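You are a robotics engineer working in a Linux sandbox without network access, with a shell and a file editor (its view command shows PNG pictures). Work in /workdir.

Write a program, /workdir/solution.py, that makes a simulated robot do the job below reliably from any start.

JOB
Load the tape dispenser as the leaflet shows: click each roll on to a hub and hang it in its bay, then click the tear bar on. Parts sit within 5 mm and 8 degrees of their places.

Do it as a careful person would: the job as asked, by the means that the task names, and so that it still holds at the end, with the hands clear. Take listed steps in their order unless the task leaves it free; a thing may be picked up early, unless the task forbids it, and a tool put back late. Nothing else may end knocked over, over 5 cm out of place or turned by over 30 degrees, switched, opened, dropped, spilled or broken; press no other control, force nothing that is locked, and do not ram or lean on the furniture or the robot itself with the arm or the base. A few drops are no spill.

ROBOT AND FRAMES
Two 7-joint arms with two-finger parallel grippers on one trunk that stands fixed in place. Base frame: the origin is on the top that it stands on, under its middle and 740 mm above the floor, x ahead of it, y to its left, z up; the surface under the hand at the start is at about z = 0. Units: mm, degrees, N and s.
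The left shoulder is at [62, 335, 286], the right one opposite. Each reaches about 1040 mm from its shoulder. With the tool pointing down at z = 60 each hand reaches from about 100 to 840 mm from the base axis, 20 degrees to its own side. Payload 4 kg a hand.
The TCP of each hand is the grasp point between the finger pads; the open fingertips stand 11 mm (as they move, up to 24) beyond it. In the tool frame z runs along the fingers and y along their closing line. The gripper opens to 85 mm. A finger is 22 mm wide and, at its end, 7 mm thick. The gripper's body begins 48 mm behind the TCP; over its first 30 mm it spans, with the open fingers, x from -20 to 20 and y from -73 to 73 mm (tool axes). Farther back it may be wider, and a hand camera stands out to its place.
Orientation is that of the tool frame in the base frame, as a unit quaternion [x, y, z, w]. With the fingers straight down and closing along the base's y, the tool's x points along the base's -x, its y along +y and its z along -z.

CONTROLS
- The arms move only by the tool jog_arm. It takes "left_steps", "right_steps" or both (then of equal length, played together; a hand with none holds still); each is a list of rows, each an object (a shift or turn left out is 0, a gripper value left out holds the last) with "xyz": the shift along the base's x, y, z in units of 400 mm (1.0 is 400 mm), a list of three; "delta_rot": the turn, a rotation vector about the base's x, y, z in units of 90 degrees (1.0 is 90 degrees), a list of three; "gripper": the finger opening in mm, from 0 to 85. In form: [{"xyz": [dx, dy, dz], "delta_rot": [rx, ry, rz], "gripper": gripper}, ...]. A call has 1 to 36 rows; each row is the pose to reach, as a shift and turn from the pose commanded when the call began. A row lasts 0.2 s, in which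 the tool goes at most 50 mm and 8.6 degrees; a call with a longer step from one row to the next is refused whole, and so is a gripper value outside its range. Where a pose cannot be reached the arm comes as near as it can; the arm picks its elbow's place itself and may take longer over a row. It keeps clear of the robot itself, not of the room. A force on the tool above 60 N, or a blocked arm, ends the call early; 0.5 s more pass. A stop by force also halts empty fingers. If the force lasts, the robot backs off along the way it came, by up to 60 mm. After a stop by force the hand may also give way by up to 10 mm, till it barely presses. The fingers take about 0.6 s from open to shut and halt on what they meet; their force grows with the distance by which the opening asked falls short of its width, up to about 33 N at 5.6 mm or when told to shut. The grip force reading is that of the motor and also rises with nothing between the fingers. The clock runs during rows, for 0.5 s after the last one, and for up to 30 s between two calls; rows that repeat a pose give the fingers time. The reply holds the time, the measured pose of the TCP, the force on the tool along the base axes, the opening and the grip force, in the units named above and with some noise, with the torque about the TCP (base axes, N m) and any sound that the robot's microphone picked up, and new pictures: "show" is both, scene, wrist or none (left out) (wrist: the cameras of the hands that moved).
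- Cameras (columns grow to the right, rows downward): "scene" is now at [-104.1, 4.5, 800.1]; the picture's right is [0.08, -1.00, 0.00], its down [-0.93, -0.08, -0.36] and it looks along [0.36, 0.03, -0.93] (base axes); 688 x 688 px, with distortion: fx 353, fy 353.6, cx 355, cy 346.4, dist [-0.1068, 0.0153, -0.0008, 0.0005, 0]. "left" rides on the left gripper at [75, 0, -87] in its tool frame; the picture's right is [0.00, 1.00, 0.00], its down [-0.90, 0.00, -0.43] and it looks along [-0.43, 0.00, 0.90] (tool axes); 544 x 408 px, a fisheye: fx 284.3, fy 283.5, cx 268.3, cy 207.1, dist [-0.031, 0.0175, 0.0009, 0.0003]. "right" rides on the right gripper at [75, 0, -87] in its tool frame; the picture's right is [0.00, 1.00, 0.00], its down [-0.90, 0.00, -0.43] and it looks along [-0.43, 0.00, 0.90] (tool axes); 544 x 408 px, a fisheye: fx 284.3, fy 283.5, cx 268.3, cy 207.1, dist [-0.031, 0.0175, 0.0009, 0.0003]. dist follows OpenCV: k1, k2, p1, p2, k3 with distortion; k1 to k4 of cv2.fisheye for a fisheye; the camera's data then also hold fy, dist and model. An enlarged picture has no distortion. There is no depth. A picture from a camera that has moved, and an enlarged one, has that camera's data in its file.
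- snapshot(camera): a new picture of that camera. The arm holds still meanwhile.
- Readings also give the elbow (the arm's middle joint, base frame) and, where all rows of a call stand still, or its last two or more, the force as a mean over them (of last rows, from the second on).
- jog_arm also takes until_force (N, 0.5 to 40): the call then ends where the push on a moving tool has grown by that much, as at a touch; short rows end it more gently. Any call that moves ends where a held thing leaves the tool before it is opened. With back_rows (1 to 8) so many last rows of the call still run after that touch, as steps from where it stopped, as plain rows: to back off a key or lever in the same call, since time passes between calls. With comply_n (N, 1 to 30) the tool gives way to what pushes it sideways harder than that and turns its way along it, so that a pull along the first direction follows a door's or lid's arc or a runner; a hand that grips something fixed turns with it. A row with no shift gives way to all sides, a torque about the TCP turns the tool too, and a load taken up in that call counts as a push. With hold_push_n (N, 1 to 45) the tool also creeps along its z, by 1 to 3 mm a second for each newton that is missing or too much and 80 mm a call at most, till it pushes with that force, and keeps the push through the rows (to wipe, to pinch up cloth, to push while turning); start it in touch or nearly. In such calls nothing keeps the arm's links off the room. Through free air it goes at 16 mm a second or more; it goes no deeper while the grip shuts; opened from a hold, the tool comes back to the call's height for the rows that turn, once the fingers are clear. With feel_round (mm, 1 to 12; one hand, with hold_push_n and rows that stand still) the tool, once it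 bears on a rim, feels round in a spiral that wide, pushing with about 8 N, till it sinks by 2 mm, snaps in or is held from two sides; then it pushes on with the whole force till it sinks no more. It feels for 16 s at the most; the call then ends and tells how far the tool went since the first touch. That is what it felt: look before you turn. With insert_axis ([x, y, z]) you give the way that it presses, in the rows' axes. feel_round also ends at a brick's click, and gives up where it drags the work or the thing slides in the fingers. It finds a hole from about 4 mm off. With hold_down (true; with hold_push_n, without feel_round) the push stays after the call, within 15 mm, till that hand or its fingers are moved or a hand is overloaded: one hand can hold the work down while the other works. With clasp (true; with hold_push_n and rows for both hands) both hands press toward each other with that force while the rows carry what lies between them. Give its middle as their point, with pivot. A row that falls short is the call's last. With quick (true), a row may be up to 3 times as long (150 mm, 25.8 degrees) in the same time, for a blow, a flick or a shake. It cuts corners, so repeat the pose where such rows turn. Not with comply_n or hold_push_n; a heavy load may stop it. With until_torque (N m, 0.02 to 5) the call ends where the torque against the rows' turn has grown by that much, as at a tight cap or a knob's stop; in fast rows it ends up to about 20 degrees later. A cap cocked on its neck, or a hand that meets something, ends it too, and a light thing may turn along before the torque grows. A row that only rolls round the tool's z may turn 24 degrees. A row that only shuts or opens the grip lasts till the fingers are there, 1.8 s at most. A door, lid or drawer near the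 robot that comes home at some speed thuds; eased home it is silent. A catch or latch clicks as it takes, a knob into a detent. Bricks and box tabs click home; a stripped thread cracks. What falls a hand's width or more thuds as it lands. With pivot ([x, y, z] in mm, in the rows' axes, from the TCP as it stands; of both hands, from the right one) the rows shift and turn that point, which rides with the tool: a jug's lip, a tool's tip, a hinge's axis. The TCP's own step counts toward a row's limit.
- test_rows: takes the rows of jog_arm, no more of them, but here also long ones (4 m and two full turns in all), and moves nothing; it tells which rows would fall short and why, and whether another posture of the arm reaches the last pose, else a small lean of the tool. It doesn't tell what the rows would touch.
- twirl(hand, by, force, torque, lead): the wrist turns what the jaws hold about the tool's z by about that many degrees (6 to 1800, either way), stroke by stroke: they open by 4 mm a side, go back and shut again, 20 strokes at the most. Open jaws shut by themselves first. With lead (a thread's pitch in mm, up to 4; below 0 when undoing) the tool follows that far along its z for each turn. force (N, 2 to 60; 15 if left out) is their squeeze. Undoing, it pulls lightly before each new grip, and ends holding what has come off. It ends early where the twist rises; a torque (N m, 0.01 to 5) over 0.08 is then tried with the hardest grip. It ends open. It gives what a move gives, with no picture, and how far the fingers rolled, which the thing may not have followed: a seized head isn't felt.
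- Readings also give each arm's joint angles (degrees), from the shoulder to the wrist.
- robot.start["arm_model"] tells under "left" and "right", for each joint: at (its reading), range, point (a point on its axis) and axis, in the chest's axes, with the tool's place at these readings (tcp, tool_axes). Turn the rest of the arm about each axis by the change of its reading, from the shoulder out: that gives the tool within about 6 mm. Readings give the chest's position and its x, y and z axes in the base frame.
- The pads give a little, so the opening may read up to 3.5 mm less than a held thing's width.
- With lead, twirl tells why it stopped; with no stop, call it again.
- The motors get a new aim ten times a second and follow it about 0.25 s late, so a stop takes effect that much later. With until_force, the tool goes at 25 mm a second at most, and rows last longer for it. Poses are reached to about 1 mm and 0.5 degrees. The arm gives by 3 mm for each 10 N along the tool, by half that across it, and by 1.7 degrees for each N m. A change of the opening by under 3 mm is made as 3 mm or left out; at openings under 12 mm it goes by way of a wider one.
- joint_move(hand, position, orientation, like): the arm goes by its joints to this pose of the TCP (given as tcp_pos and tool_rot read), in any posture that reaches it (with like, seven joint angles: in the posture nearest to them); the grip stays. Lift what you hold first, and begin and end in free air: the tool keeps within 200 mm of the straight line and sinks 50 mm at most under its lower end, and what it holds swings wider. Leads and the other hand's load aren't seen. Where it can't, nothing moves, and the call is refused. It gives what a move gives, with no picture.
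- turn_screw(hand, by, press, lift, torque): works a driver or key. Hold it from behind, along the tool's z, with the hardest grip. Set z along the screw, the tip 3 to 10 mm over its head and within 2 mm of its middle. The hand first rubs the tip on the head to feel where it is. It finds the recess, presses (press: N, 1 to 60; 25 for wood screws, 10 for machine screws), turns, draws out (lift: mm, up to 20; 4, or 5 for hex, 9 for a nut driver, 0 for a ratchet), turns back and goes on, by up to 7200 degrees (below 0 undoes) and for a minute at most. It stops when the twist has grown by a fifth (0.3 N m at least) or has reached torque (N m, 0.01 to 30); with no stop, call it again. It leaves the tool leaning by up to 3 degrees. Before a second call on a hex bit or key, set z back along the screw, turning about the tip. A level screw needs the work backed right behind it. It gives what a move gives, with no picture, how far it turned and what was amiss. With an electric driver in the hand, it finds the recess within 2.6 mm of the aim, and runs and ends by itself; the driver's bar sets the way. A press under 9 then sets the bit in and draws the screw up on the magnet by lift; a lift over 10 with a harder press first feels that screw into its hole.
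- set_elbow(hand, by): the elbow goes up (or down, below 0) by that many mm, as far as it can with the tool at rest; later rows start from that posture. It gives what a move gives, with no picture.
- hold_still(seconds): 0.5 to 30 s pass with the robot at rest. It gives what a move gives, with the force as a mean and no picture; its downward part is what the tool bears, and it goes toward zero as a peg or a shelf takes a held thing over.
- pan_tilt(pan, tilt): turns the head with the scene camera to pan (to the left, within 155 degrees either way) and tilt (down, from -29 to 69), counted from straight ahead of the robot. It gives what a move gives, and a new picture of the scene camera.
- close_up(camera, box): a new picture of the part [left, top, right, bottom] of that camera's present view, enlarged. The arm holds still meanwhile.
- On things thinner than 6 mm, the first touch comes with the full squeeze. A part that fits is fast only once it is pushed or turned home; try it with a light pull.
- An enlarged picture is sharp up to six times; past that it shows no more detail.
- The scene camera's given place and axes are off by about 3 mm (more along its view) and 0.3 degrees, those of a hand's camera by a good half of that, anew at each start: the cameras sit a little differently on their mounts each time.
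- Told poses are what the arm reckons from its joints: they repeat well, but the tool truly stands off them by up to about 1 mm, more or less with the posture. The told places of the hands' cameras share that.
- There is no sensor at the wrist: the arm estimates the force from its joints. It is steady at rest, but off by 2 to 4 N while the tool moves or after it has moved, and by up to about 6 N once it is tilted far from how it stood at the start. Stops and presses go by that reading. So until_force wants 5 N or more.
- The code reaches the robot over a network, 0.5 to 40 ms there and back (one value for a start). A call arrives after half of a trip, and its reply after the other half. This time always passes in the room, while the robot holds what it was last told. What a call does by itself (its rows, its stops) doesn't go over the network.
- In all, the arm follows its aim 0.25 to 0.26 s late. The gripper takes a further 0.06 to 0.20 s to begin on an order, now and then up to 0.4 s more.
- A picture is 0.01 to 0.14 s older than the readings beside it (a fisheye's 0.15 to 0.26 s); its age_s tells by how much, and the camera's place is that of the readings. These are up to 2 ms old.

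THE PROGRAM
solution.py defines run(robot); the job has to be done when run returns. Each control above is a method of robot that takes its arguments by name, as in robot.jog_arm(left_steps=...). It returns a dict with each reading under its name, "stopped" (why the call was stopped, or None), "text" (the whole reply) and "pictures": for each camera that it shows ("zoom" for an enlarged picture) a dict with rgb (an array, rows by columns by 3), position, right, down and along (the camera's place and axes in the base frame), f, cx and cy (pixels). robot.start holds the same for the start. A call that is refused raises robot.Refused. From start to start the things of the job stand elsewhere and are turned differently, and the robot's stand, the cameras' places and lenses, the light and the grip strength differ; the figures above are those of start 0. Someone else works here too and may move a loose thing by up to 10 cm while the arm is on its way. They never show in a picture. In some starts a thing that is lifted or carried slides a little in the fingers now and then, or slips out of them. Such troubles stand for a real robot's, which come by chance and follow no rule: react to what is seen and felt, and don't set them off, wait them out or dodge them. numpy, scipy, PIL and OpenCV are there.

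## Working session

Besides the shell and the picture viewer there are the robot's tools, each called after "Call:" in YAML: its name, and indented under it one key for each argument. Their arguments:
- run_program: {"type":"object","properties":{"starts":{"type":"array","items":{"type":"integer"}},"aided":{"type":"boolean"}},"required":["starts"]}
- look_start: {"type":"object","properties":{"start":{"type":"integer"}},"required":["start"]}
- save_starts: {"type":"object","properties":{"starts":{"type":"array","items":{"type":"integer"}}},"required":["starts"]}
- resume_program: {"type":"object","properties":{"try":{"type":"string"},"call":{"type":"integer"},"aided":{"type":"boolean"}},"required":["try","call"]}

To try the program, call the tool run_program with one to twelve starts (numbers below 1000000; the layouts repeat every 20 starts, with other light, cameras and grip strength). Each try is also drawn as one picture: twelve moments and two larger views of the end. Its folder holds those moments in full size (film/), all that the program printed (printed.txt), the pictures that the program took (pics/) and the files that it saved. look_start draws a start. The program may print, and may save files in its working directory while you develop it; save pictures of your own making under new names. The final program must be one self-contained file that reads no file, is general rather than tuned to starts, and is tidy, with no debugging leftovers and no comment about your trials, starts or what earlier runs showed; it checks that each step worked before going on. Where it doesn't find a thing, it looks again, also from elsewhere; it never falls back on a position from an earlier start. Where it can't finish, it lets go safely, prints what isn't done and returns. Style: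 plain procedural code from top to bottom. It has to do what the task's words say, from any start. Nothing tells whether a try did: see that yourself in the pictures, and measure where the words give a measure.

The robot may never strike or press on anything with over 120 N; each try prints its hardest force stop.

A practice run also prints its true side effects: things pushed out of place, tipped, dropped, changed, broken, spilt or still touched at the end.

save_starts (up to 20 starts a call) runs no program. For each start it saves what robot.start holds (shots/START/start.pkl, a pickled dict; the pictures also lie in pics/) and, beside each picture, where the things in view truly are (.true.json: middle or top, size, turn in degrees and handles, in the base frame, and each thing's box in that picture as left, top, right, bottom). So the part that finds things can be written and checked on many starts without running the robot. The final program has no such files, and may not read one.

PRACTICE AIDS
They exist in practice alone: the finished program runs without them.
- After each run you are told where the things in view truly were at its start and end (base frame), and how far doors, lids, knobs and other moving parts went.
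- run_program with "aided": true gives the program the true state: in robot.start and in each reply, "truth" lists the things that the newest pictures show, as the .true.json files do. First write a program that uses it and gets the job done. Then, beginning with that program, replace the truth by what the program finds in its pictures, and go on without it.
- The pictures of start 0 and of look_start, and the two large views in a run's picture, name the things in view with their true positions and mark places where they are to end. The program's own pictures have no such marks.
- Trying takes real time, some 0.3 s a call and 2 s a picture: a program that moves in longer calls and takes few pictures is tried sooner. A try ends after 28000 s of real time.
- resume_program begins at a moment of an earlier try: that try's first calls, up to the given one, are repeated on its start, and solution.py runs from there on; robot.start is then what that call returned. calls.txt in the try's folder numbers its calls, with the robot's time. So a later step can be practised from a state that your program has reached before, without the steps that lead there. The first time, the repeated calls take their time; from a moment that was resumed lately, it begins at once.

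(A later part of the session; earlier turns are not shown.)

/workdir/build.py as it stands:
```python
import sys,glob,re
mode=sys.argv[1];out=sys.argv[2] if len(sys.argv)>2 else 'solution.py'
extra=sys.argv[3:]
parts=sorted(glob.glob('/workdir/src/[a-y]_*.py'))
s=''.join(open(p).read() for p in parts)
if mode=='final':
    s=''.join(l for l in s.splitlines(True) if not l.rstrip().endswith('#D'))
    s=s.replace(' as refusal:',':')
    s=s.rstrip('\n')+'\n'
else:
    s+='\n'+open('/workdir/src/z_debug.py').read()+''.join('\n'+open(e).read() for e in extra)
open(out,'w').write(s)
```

Call:
resume_program:
  try: "018_start18"
  call: 528

```text
start 18: the program ran to its end; ended at 1124 s after 248 calls; force stops 0; side effects: none; picture: runs/024_start18/film.png
truly, at the start (base frame, mm): tape dispenser middle [370.0, 65.0, 27.0], turned -94.0 degrees; tape hub middle [399.0, 394.0, 19.0], turned -129.0 degrees; tape hub middle [131.0, 95.0, 19.0], turned 18.0 degrees; tape hub middle [209.0, 257.0, 19.0], turned -153.0 degrees; tape hub middle [283.0, -130.0, 19.0], turned 66.0 degrees; tape hub middle [196.0, -148.0, 19.0], turned -79.0 degrees; pink starry tape roll middle [174.0, -37.0, 10.0], turned -82.0 degrees; yellow starry tape roll middle [126.0, 210.0, 10.0], turned 178.0 degrees; green starry tape roll middle [429.0, 231.0, 10.0], turned 98.0 degrees; blue starry tape roll middle [455.0, -104.0, 10.0], turned -117.0 degrees; black starry tape roll middle [318.0, 313.0, 10.0], turned -107.0 degrees; copper tear bar middle [355.0, -175.0, 6.0], turned 0.0 degrees; letter r block middle [417.0, -302.0, 12.0], turned -90.0 degrees; letter e block middle [479.0, -302.0, 12.0], turned -92.0 degrees; red line lock middle [355.0, -302.0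, 10.0], turned -90.0 degrees; tape leaflet middle [623.0, 31.0, 133.0], turned -90.0 degrees
truly, at the end (base frame, mm): tape dispenser middle [370.0, 65.0, 27.0], turned -95.0 degrees; tape hub middle [317.0, 460.0, 18.0], turned -139.0 degrees; tape hub middle [301.0, 104.0, 26.0], turned 107.0 degrees; tape hub middle [263.0, 54.0, 33.0], turned 161.0 degrees; tape hub middle [390.0, 148.0, 45.0], turned 175.0 degrees; tape hub middle [387.0, 106.0, 45.0], turned 175.0 degrees; pink starry tape roll middle [390.0, 147.0, 45.0], turned 175.0 degrees; yellow starry tape roll middle [387.0, 105.0, 45.0], turned 175.0 degrees; green starry tape roll middle [399.0, 254.0, 10.0], turned -162.0 degrees; blue starry tape roll middle [301.0, 104.0, 27.0], turned 18.0 degrees; black starry tape roll middle [318.0, 313.0, 10.0], turned -107.0 degrees; copper tear bar middle [355.0, -175.0, 6.0], turned 0.0 degrees; red tape gun middle [309.0, 601.0, 29.0], turned 10.0 degrees; letter j block middle [417.0, -365.0, 12.0], turned -90.0 degrees; letter n block middle [355.0, -365.0, 12.0], turned -88.0 degrees; figure one block middle [479.0, -365.0, 12.0], turned -100.0 degrees
truly, parts that move: brown carton right wall turns from 90 (shut) to 0 (open) degrees: 2 at the start, 2 to 2 on the way, 2 at the end; brown carton right bottom flap turns from 90 (shut) to 0 (open) degrees: -0 at the start, -0 to -0 on the way, -0 at the end; brown carton back wall turns from 90 (shut) to 0 (open) degrees: 178 at the start, 178 to 178 on the way, 178 at the end
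Looking again, as the green loaded had to be laid down.
Looking again, as the green loaded is not where it was.
Looking again, as the green loaded is not where it was.
Looking again, as the green loaded is not where it was.
Looking again, as the green loaded is not where it was.
Looking again, as the green loaded is not where it was.
Looking again, as the green loaded is not where it was.
Looking again, as the green loaded is not where it was.
Looking again, as the green loaded is not where it was.
Not done: green, blue, black, bar
```

```bash
cd /workdir; grep -v "^    " runs/024_start18/log.txt | cut -c1-130 | awk '!/confirm/ || $NF>0.45' | head -42; python3 dv3.py 024_start18 2 0.9 3 7 raw
```

```text
calibrate left [ 74.4   -0.59 -85.12] 0.99
calibrate right [ 75.53   0.21 -89.43] 0.95
SEE 4 confirm dispenser [370.5  66.2   6. ] tilt 0.3 toward -157 yaw -95.1 share 0.7
SEE 5 confirm holder [263.7  62.    5. ] tilt 0.1 toward -127 yaw 89.5 share 0.85
SEE 6 confirm bar [ 357.2 -174.     5.9] tilt 0.6 toward -179 yaw -0.3 share 0.97
SEE 7 confirm pink loaded [394.  148.4  48.1] tilt 90.6 toward -95 yaw 58.6 share 0.67
SEE 8 confirm yellow loaded [390.  106.9  47.9] tilt 90.7 toward -95 yaw 62.5 share 0.79
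SEE 9 confirm green loaded [390.1  54.5  56. ] tilt 18.6 toward 89 yaw 0.3 share 0.46
SEE 12 confirm blue loaded [309.4 107.   21.2] tilt 0.4 toward 22 yaw 0.0 share 0.63
SEE 13 confirm black [322.4 316.1  12.5] tilt 0.8 toward -112 yaw -0.0 share 0.78
SEE 14 confirm hub [385.6 409.4  20.9] tilt 27.4 toward 141 yaw 0.4 share 0.78
ranked 9 [(3.6, 'left', 1), (3.6, 'left', 0), (3.8, 'left', 1)] [-65.  -4. -34. 121.  -2.  62.  63.]
ranked 18 [(4.0, 'right', 2), (4.2, 'right', 2), (4.3, 'left', 1)] [ 70.  15.  18. 100.  -5.  65. -21.]
SEE 19 confirm green loaded [382.8  52.9  59.7] tilt 19.3 toward 85 yaw -1.2 share 0.87
SURVEY [0. 0. 0.] 
   dispenser [373.7  66.7   0.6] tilt 0.3 toward -157 yaw -95.1 
   holder [265.8  62.4   0.4] tilt 0.1 toward -127 yaw 89.5 
   bar [ 356.8 -173.9    6.5] tilt 0.6 toward -179 yaw -0.3 
   pink loaded [395.3 148.   45.7] tilt 90.2 toward -95 yaw 23.4 
   yellow loaded [391.6 106.1  45.6] tilt 90.2 toward -95 yaw 23.4 
   blue loaded [310.2 107.2  19.5] tilt 0.4 toward 22 yaw 0.0 
   black [323.8 317.1   9.8] tilt 0.8 toward -112 yaw -0.0 
   hub [387.6 411.1  17.7] tilt 27.4 toward 141 yaw 0.4 
   green loaded [383.6  53.2  53.3] tilt 19.3 toward 85 yaw -1.2
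STEP green held None
onward {'left': [inf, inf, inf, inf, inf, inf, inf, inf, inf, inf, inf, inf, inf, inf, inf], 'right': [inf, inf, inf, inf, inf, in
ranked 0 [] 
ranked 138 [(3.8, 'right', 14), (3.8, 'right', 13), (3.8, 'right', 12)] [ 59.  37.  15.  91. -11.  53. -10.]
SEE 20 locate green loaded [383.   52.7  59.5] tilt 19.2 toward 86 yaw -1.1 share 0.86
ranked 96 [(104.4, 'left', 5), (104.6, 'left', 5), (104.9, 'right', 5)] [ 28.  41. -42.  96.  45.  74.  17.]
SEE 21 locate green loaded [383.4  52.8  59.7] tilt 19.3 toward 85 yaw -1.2 share 0.85
SEE 22 locate green loaded [383.3  53.3  59.7] tilt 19.4 toward 83 yaw -1.4 share 0.83
SEE 23 held green loaded [383.5  53.2 119.3] tilt 19.3 toward 85 yaw -1.1 share 0.63
   in hand [ 2.99  0.24 19.4 ] -> [ 3.31  0.1  19.81] [ 0.38 -0.23 -0.41]
STEP green held green loaded
ranked 380 [(23.6, 'left', 78), (23.8, 'left', 78), (26.1, 'left', 298)] [-21.  53. -31.  90.   2.  76. -38.]
SETBACK 790.6 the green loaded had to be laid down
SEE 25 confirm dispenser [370.6  66.2   6. ] tilt 0.3 toward -156 yaw -95.1 share 0.79
SEE 26 confirm holder [263.7  62.    5. ] tilt 0.1 toward -127 yaw 89.5 share 0.85
SEE 27 confirm bar [ 357.2 -174.     5.9] tilt 0.6 toward -179 yaw -0.3 share 0.97
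SEE 28 confirm pink loaded [393.9 148.4  48.2] tilt 90.6 toward -95 yaw 56.7 share 0.68
SEE 29 confirm yellow loaded [390.1 106.9  47.8] tilt 90.7 toward -95 yaw 62.2 share 0.79
```

View /workdir/v/m.png

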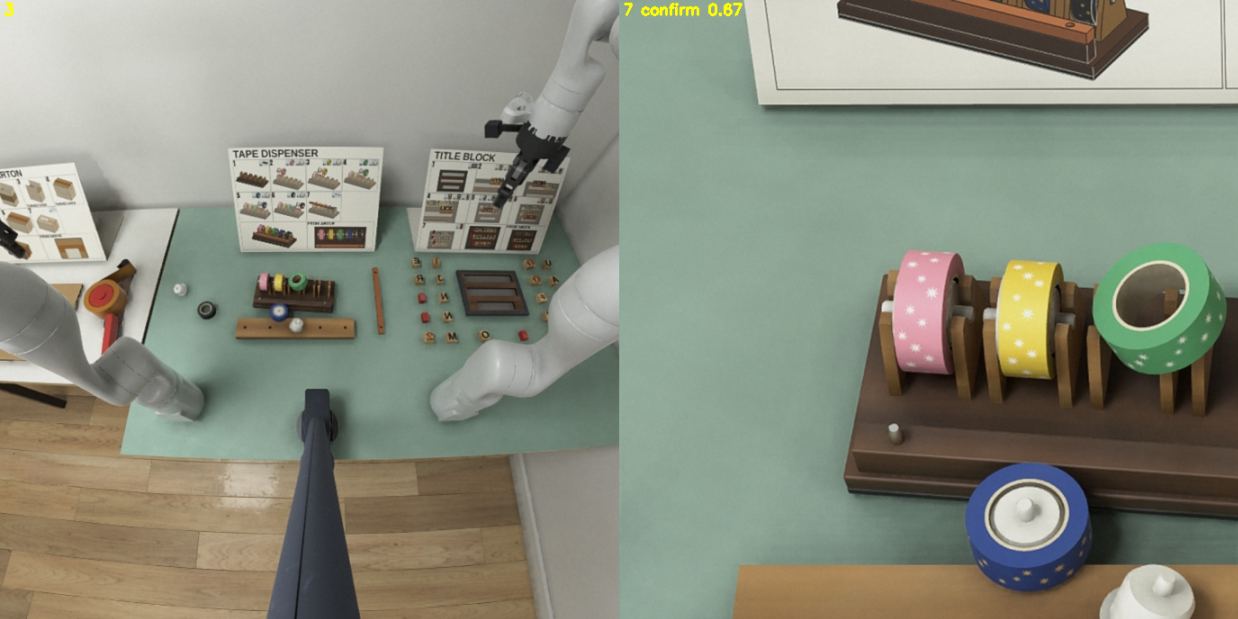

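```bash
cd /workdir && cat build.py && wc -l src/* && cat src/a_head.py src/b_vision.py
```

```text
import sys,glob,re
mode=sys.argv[1];out=sys.argv[2] if len(sys.argv)>2 else 'solution.py'
extra=sys.argv[3:]
parts=sorted(glob.glob('/workdir/src/[a-y]_*.py'))
s=''.join(open(p).read() for p in parts)
if mode=='final':
    s=''.join(l for l in s.splitlines(True) if not l.rstrip().endswith('#D'))
    s=s.replace(' as refusal:',':')
    s=s.rstrip('\n')+'\n'
else:
    s+='\n'+open('/workdir/src/z_debug.py').read()+''.join('\n'+open(e).read() for e in extra)
open(out,'w').write(s)
  241 src/a_head.py
  151 src/b_vision.py
  364 src/c_robot.py
  306 src/d_survey.py
  449 src/e_steps.py
   27 src/z_debug.py
 1538 total
"""Loads the tape dispenser as its leaflet shows.

For each roll in turn: a hub is stood in the hub holder, the roll is clicked on to it, and the two
are taken with a slanted hand and hung in their bay. Then the tear bar is clicked on to its pins.

Lengths are in mm and angles in degrees. A pose is a pair (place, turn) in the base frame.
"""
import cv2
import numpy as np
from scipy.spatial import ConvexHull
from scipy.spatial.transform import Rotation as Rot

# The leaflet's order, from left to right as seen from the tear bar's side, and each roll's radius.
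ROLLS = {"pink": 24.5, "yellow": 23.5, "green": 25.0, "blue": 24.0, "black": 24.5}

# Hubs and rolls have their origin in their middle and z along the axle, the flange toward -z.
HUB_PROFILE = [(2.7, -18.5), (3.5, -17.7), (3.5, -10.5), (18, -10.5), (18, -8.5), (14.6, -8.5),
               (14.6, 7.5), (12.8, 10.5), (3.5, 10.5), (3.5, 17.7), (2.7, 18.5)]
HUB_HALF, ROLL_HALF, BORE, CORE = 10.5, 9.5, 15.0, 16.2
ROLL_SEAT = 1.0  # how far a clicked roll's middle lies along the axle from its hub's

# The holder and the dispenser have their origin on the table under their middle and x along them.
# The dispenser's x runs from the first bay to the last, and the rail for the bar lies toward -y.
HOLDER_TOP, HOLES = 16.0, (-136, -68, 0, 68, 136)
BAYS, SLOT_Y, AXLE_Z, CHEEK_TOP = (-84, -42, 0, 42, 84), 14.6, 44.8, 54.0
PIN_X, PIN_Y, PIN_TOP, RAIL_TOP = 90.0, -39.3, 43.0, 34.0
BAR_HALF = np.array([107.8, 6.92, 5.4])

HANDS = ("left", "right")
CAMERA_PLACE = np.array([75.0, 0.0, -87.0])
CAMERA_TURN = Rot.from_euler("YZ", [-25.5, 90], degrees=True)
REST_ANGLES = {"left": [-55, 5, 0, 90, 0, 85, 60], "right": [-10, 5, 0, 90, 0, 85, 60]}

ALONG, ACROSS, UP = np.eye(3)
LEVEL = Rot.identity()
DOWN = Rot.from_quat([0, 1, 0, 0])
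YAWS = range(0, 360, 15)

state = {}


# ---------------------------------------------------------------- geometry

def unit(vector):
    return np.asarray(vector, float) / np.linalg.norm(vector)


def about(axis, angle):
    return Rot.from_rotvec(unit(axis) * angle, degrees=True)


def swing(old, new):
    """The shortest turn that takes one direction to another."""
    axis = np.cross(old, new)
    if np.linalg.norm(axis) < 1e-9:
        axis = np.cross(old, [0.6, 0.8, 0.1])
    return about(axis, angle_between(old, new))


def angle_between(a, b):
    return float(np.degrees(np.arccos(np.clip(unit(a) @ unit(b), -1, 1))))


def carry(pose, points):
    """Points of a thing's own frame in the frame that its pose is given in."""
    return pose[0] + pose[1].apply(points)


def chain(first, second):
    return carry(first, second[0]), first[1] * second[1]


def inverse(pose):
    return -pose[1].inv().apply(pose[0]), pose[1].inv()


def raised(pose, height):
    return pose[0] + UP * height, pose[1]


def axle(pose):
    return pose[1].apply(UP)


def heading(turn):
    """The direction of a thing's x axis on the table."""
    way = turn.apply(ALONG)
    return np.degrees(np.arctan2(way[1], way[0]))


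def solid(corners):
    """A convex solid: its corners and the planes of its faces."""
    corners = np.array(corners, float)
    return corners, np.unique(ConvexHull(corners).equations.round(6), axis=0)


def block(xs, ys, zs):
    return solid([[x, y, z] for x in xs for y in ys for z in zs])


def drum(*rims):
    """A convex solid of revolution through the rims (radius, z)."""
    return solid(np.vstack([ring(radius, z, 24)[:, :3] for radius, z in rims]))


def ring(radius, z, count, sign=0, centre=(0, 0)):
    """Edge points of a level circle: place, direction and sign (1 where it is brighter outside)."""
    t = np.arange(count) * 2 * np.pi / count
    c, s = np.cos(t), np.sin(t)
    return np.c_[centre[0] + radius * c, centre[1] + radius * s, z + 0 * t, -s, c, 0 * t, sign + 0 * t]


def line(start, end, count, sign=0):
    """Edge points of a straight edge; the sign is 1 where it is brighter to the right of it."""
    start, end = np.array(start, float), np.array(end, float)
    t = (np.arange(count)[:, None] + 0.5) / count
    return np.c_[start + t * (end - start), np.tile(unit(end - start), (count, 1)), np.full(count, sign)]


def frame(xs, ys, z, counts, sign=0):
    """Edge points of a level rectangle; the sign is 1 where it is brighter outside."""
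    corners = [[xs[0], ys[0], z], [xs[1], ys[0], z], [xs[1], ys[1], z], [xs[0], ys[1], z]]
    return np.vstack([line(corners[i], corners[(i + 1) % 4], counts[i % 2], sign) for i in range(4)])


def hidden(points, eye, solids):
    """Which points a solid hides from the eye."""
    covered = np.zeros(len(points), bool)
    for _, faces in solids:
        start = points @ faces[:, :3].T + faces[:, 3] + 0.15
        slope = (eye - points) @ faces[:, :3].T
        crossing = -start / np.where(abs(slope) < 1e-9, 1e-9, slope)
        enter = np.where(slope < 0, crossing, 0).max(1)
        leave = np.where(slope >= 0, crossing, 1).min(1)
        covered |= np.maximum(enter, 0) < np.minimum(leave, 1)
    return covered


# ---------------------------------------------------------------- shapes of the things

def hub_shape(shift=0.0):
    profile = [(radius, z + shift) for radius, z in HUB_PROFILE]
    solids = [drum(*profile[:3]), drum(*profile[3:5]), drum(*profile[5:8]), drum(*profile[8:])]
    rims = [ring(radius, z, 60 if radius > 10 else 18) for radius, z in profile[:1] + profile[2:-2] + profile[-1:]]
    walls = [(*low, high[1]) for low, high in zip(profile, profile[1:]) if low[0] == high[0]]
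    return dict(edges=np.vstack(rims), walls=walls, solids=solids)


def roll_shape(radius):
    rims = []
    for side in (-1, 1):
        z = side * ROLL_HALF
        rims += [ring(radius - 0.08, z, 80), ring(CORE, z, 40, -side), ring(BORE, z, 40, side)]
    return dict(edges=np.vstack(rims), walls=[(radius, -ROLL_HALF, ROLL_HALF)],
                solids=[drum((radius, -ROLL_HALF), (radius, ROLL_HALF))])


def loaded_shape(radius):
    hub, roll = hub_shape(-ROLL_SEAT), roll_shape(radius)
    edges = np.vstack([hub["edges"], roll["edges"]])
    return dict(edges=edges, walls=hub["walls"] + roll["walls"], solids=hub["solids"] + roll["solids"])


def bar_shape():
    x, y, z = BAR_HALF
    edges = [frame((-x, x), (-y, y), side * z, (50, 14)) for side in (-1, 1)]
    edges += [line([end, side, -z], [end, side, z], 10) for side in (-y, y) for end in (-x, x)]
    edges += [ring(3.57, side * z, 32, side, (end, 0)) for side in (-1, 1) for end in (-PIN_X, PIN_X)]
    return dict(edges=np.vstack(edges), walls=[], solids=[block((-x, x), (-y, y), (-z, z))])


def holder_shape():
    edges = [ring(4.0, HOLDER_TOP, 28, 1, (x, 0)) for x in HOLES]
    edges.append(frame((-160, 160), (-28, 28), HOLDER_TOP - 0.3, (50, 10)))
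    return dict(edges=np.vstack(edges), walls=[], solids=[block((-160, 160), (-28, 28), (0, HOLDER_TOP - 0.3))])


def dispenser_shape():
    solids = [block((-114, 114), (-50.6, 50.6), (0, 14.5)), block((-108, 108), (-46, -32.8), (14.5, RAIL_TOP))]
    edges = [frame((-114, 114), (-50.6, 50.6), 14.5, (45, 20)), frame((-108, 108), (-46, -32.8), RAIL_TOP, (40, 5))]
    edges += [ring(1.8, PIN_TOP, 12, 0, (x, PIN_Y)) for x in (-PIN_X, PIN_X)]
    for bay in BAYS:
        for xs in ((bay - 17, bay - 12), (bay + 12, bay + 17)):
            solids.append(solid([[x, SLOT_Y + side * y, z] for x in xs for side in (-1, 1)
                                 for y, z in ((13, CHEEK_TOP), (24, 16))]))
            for side in (-1, 1):
                edges.append(frame(xs, sorted(SLOT_Y + side * np.array([7.3, 13])), CHEEK_TOP, (3, 3)))
                edges += [line([x, SLOT_Y + side * 13, CHEEK_TOP], [x, SLOT_Y + side * 21.5, 29], 4) for x in xs]
    return dict(edges=np.vstack(edges), walls=[], solids=solids)


def pads_shape():
    """The edges of the fully open finger pads that a hand's own camera sees, in the tool frame."""
    edges = []
    for s in (-1, 1):
        inner, outer, face = s * 44.37, s * 49.46, s * 42.6
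        edges += [line([10.55, inner, -25.9], [10.55, inner, 4.2], 20, s),
                  line([10.55, outer, -25.9], [10.55, outer, -2.8], 20, -s),
                  line([10.55, inner, -25.9], [10.55, outer, -25.9], 10, -s),
                  line([9.95, inner, 9.18], [9.95, outer, 9.18], 8),
                  line([-11, face, -18], [-11, face, 6], 14, -s),
                  line([-7, face, 11.3], [7, face, 11.3], 10, -s)]
    return dict(edges=np.vstack(edges), walls=[], solids=[])


def fingertip(opening):
    """How far the fingertips stand beyond the TCP."""
    return float(np.sqrt(57.5 ** 2 - (opening / 2 - 5.7) ** 2) - 33.0)


def gripper_boxes(opening):
    """The fingers (the first four) and the rest of a hand, as ranges along the tool's axes."""
    half, tip = opening / 2, fingertip(opening)
    finger = [((-11, 11), (half, half + 7.5), (tip - 37.5, tip)), ((-8, 8), (half + 7, half + 13.5), (tip - 40, tip - 6))]
    links = [((-14, 14), (half + 1, half + 21), (tip - 56, tip - 36)),
             ((-20, 20), (8, half + 12), (tip - 90, tip - 52)),
             ((-14, 14), (half + 15, half + 31), (tip - 75, tip - 49)),
             ((-14, 14), (30, 71), (-98, -58))]
    sides = [(xs, (s * ys[0], s * ys[1]), zs) for xs, ys, zs in finger + links for s in (-1, 1)]
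    return sides + [((-20, 20), (-35, 35), (-92, -48)), ((-38, 38), (-38, 38), (-165, -90)),
                    ((-58, -35), (-22, 22), (-128, -86)), ((68, 100), (-14, 14), (-116, -80)),
                    ((35, 80), (-48, 48), (-165, -125))]


SHAPES = {"hub": hub_shape(), "bar": bar_shape(), "holder": holder_shape(), "dispenser": dispenser_shape(),
          "pads": pads_shape(),
          **{colour: roll_shape(radius) for colour, radius in ROLLS.items()},
          **{colour + " loaded": loaded_shape(radius) for colour, radius in ROLLS.items()}}

# The poses in the dispenser that the parts are to end in.
SEATS = {"bar": [(np.array([0, PIN_Y, RAIL_TOP + BAR_HALF[2]]), about(UP, yaw)) for yaw in (0, 180)],
         **{colour + " loaded": [(np.array([bay + ROLL_SEAT, SLOT_Y, AXLE_Z]), about(ACROSS, 90))]
            for colour, bay in zip(ROLLS, BAYS)}}
SEATED_SOLIDS = {kind: [solid(carry(seats[0], corners)) for corners, _ in SHAPES[kind]["solids"]]
                 for kind, seats in SEATS.items()}


def corners_of(kind):
    return np.vstack([corners for corners, _ in SHAPES[kind]["solids"]])


# ---------------------------------------------------------------- fitting shapes to pictures

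def project(cam, points):
    """Pixels of base-frame points."""
    d = np.asarray(points, float) - cam["position"]
    depth = np.maximum(d @ cam["along"], 1e-3)
    x, y = d @ cam["right"] / depth, d @ cam["down"] / depth
    if cam.get("model") == "fisheye":
        k, r = cam["dist"], np.maximum(np.hypot(x, y), 1e-9)
        t = np.arctan(r)
        scale = t * (1 + k[0] * t ** 2 + k[1] * t ** 4 + k[2] * t ** 6 + k[3] * t ** 8) / r
        x, y = x * scale, y * scale
    elif cam.get("model") == "radial":
        k, r2 = cam["dist"], x * x + y * y
        scale = np.where(r2 < 3.0, 1 + k[0] * r2 + k[1] * r2 ** 2 + k[4] * r2 ** 3, 10.0)
        x, y = (x * scale + 2 * k[2] * x * y + k[3] * (r2 + 2 * x * x),
                y * scale + k[2] * (r2 + 2 * y * y) + 2 * k[3] * x * y)
    return np.stack([cam["cx"] + cam["f"] * x, cam["cy"] + cam.get("fy", cam["f"]) * y], -1)


def in_picture(cam, pixels):
    return ((pixels > 3) & (pixels < np.array(cam["rgb"].shape[1::-1]) - 4)).all(-1)


def sample(image, pixels):
    """The image's values at a two-dimensional array of pixel places."""
    places = np.clip(pixels, -9, 9999).astype(np.float32)
    return cv2.remap(image, places, None, cv2.INTER_LINEAR, borderMode=cv2.BORDER_REPLICATE)


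def smooth(cam):
    if "smooth" not in cam:
        cam["smooth"] = cv2.GaussianBlur(cam["rgb"].astype(np.float32), (0, 0), 0.9)
    return cam["smooth"]


def blocked(cam, points, others):
    """Which points are hidden from a camera by other things, given as pairs (solids, pose)."""
    covered = np.zeros(len(points), bool)
    for solids, pose in others:
        back = inverse(pose)
        covered |= hidden(carry(back, points), carry(back, cam["position"]), solids)
    return covered


def cargo():
    """The solids of the parts that were placed in the dispenser, in its frame."""
    return [part for kind in state["placed"] for part in SEATED_SOLIDS[kind]]


def visible_edges(cam, kind, pose, others=()):
    """A thing's visible edge points, with their pixels, their normals in the picture and their signs."""
    shape, eye = SHAPES[kind], carry(inverse(pose), cam["position"])
    edges = [shape["edges"]]
    for radius, low, high in shape["walls"]:
        if np.hypot(*eye[:2]) > radius + 5:
            for side in (-1, 1):
                a = np.arctan2(eye[1], eye[0]) + side * np.arccos(radius / np.hypot(*eye[:2]))
                x, y = radius * np.cos(a), radius * np.sin(a)
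                edges.append(line([x, y, low], [x, y, high], int(1 + (high - low) * np.hypot(*unit(eye)[:2]) / 1.6)))
    edges = np.vstack(edges)
    if kind != "pads":
        grazed = abs(eye[2] - edges[:, 2]) < 0.3 * np.hypot(*eye[:2])
        edges = edges[~grazed | (edges[:, 6] == 0)]  # the rings on a face run together when it is seen edge-on
    edges = edges[~hidden(edges[:, :3], eye, shape["solids"] + (cargo() if kind == "dispenser" else []))]
    points = carry(pose, edges[:, :3])
    pixels = project(cam, points)
    ways = project(cam, points + 0.2 * pose[1].apply(edges[:, 3:6])) - pixels
    normals = ways[:, ::-1] * [-1, 1] / np.maximum(np.linalg.norm(ways, axis=1), 1e-9)[:, None]
    seen = in_picture(cam, pixels) & ~blocked(cam, points, list(others) + cam.get("own", []))
    return points[seen], pixels[seen], normals[seen], edges[seen, 6]


def edge_strength(change, signs):
    """How much a change of colour counts as an edge of the expected sign."""
    size = np.linalg.norm(change, axis=-1)
    return np.where(signs * change.sum(-1) < -0.5 * size, 0.1 * size, size)


def best_shift(cam, kind, pose, reach, others=(), across=UP):
    """The pose, shifted by up to reach square to a direction, that lies best on the picture's edges,
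    and how strong these edges are."""
    points, pixels, normals, signs = visible_edges(cam, kind, pose, others)
    if len(points) < 12:
        return pose, 0.0
    axes = swing(UP, across).as_matrix().T[:2]
    motion = np.stack([project(cam, points + axis) - pixels for axis in axes])
    scale = np.linalg.norm(motion, axis=2).mean()
    step = max(1.0, reach * scale / 16)
    count = int(reach * scale / step + 1)
    grid = np.arange(-count, count + 1) * step / scale
    shifts = np.stack(np.meshgrid(grid, grid), -1).reshape(-1, 2)
    at = pixels + np.tensordot(shifts, motion, 1)
    image = cv2.GaussianBlur(smooth(cam), (0, 0), 0.6 * step)
    change = sample(image, at + step * normals) - sample(image, at - step * normals)
    scores = np.sqrt(np.minimum(edge_strength(change, signs), 70)).mean(1)
    return (pose[0] + shifts[scores.argmax()] @ axes, pose[1]), scores.max()


def edge_gaps(cam, edges, reach):
    """For each visible edge point: the gap to the picture's edge, how it changes as the point shifts,
    how clear that edge is, and the gap that still counts as a match."""
    points, pixels, normals, signs = edges
    motion = np.stack([((project(cam, points + 0.1 * axis) - pixels) * normals).sum(1) * 10 for axis in np.eye(3)], 1)
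    scale = np.median(np.linalg.norm(motion, axis=1))
    span = int(max(3, reach * scale + 1))
    steps = np.arange(-span - 1, span + 2)
    colours = sample(smooth(cam), pixels[:, None] + steps[:, None] * normals[:, None])
    strength = edge_strength(colours[:, 2:] - colours[:, :-2], signs[:, None])
    mid, before, after = strength[:, 1:-1], strength[:, :-2], strength[:, 2:]
    peaks = np.where((mid >= before) & (mid > after), mid, 0)
    k = (np.sqrt(peaks) * np.exp(-0.7 * (steps[2:-2] / span) ** 2)).argmax(1)
    i = np.arange(len(k))
    bend = np.maximum(2 * mid[i, k] - before[i, k] - after[i, k], 1e-6)
    gaps = steps[2:-2][k] + np.clip(0.5 * (after[i, k] - before[i, k]) / bend, -0.5, 0.5)
    return gaps / scale, motion / scale, np.clip((peaks[i, k] - 4) / 10, 0, 1), max(0.3, 0.8 / scale)


def matched_share(cam, kind, pose, others):
    """The share of a thing's visible edges that the picture shows; its outline and its holes count most."""
    edges = points, _, normals, signs = visible_edges(cam, kind, pose, others)
    if len(points) < 50:
        return 0.0
    gaps, _, clear, limit = edge_gaps(cam, edges, 0.5)
    behind, aside = 2 * points - cam["position"], 2 * normals @ np.array([cam["right"], cam["down"]])
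    itself = [(SHAPES[kind]["solids"], pose)]
    inner = blocked(cam, behind + aside, itself) & blocked(cam, behind - aside, itself)
    return float(np.average((abs(gaps) < limit) & (clear > 0.25), weights=np.where(inner & (signs == 0), 0.35, 1)))


def fit_pose(cam, kind, pose, slack, others=(), axes=LEVEL, reaches=(2.5, 1.8, 1.2, 0.8, 0.5)):
    """Moves a pose till the thing's edges lie on those of the picture. Gives it and its matched share.

    slack tells how far the pose may well be off: three shifts and three turns along the given axes."""
    spread = np.kron(np.eye(2), axes.as_matrix()) * np.r_[slack[:3], np.radians(slack[3:])]
    moved = np.zeros(6)
    for reach in reaches:
        edges = visible_edges(cam, kind, pose, others)
        if len(edges[0]) < 12:
            break
        gaps, motion, clear, limit = edge_gaps(cam, edges, reach)
        slopes, step = np.c_[motion, np.cross(edges[0] - pose[0], motion)] @ spread, np.zeros(6)
        for width in (2, 1, 1, 0.5, 0.5, 0.25, 0.25):
            weights = 2 * clear / (1 + ((gaps - slopes @ step) / max(width * reach, 0.6 * limit)) ** 2) ** 2
            step = np.linalg.solve(slopes.T @ (slopes * weights[:, None]) + np.eye(6), slopes.T @ (weights * gaps) - moved)
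        moved += step
        change = spread @ step
        pose = pose[0] + change[:3], Rot.from_rotvec(change[3:]) * pose[1]
    return pose, matched_share(cam, kind, pose, others)
```

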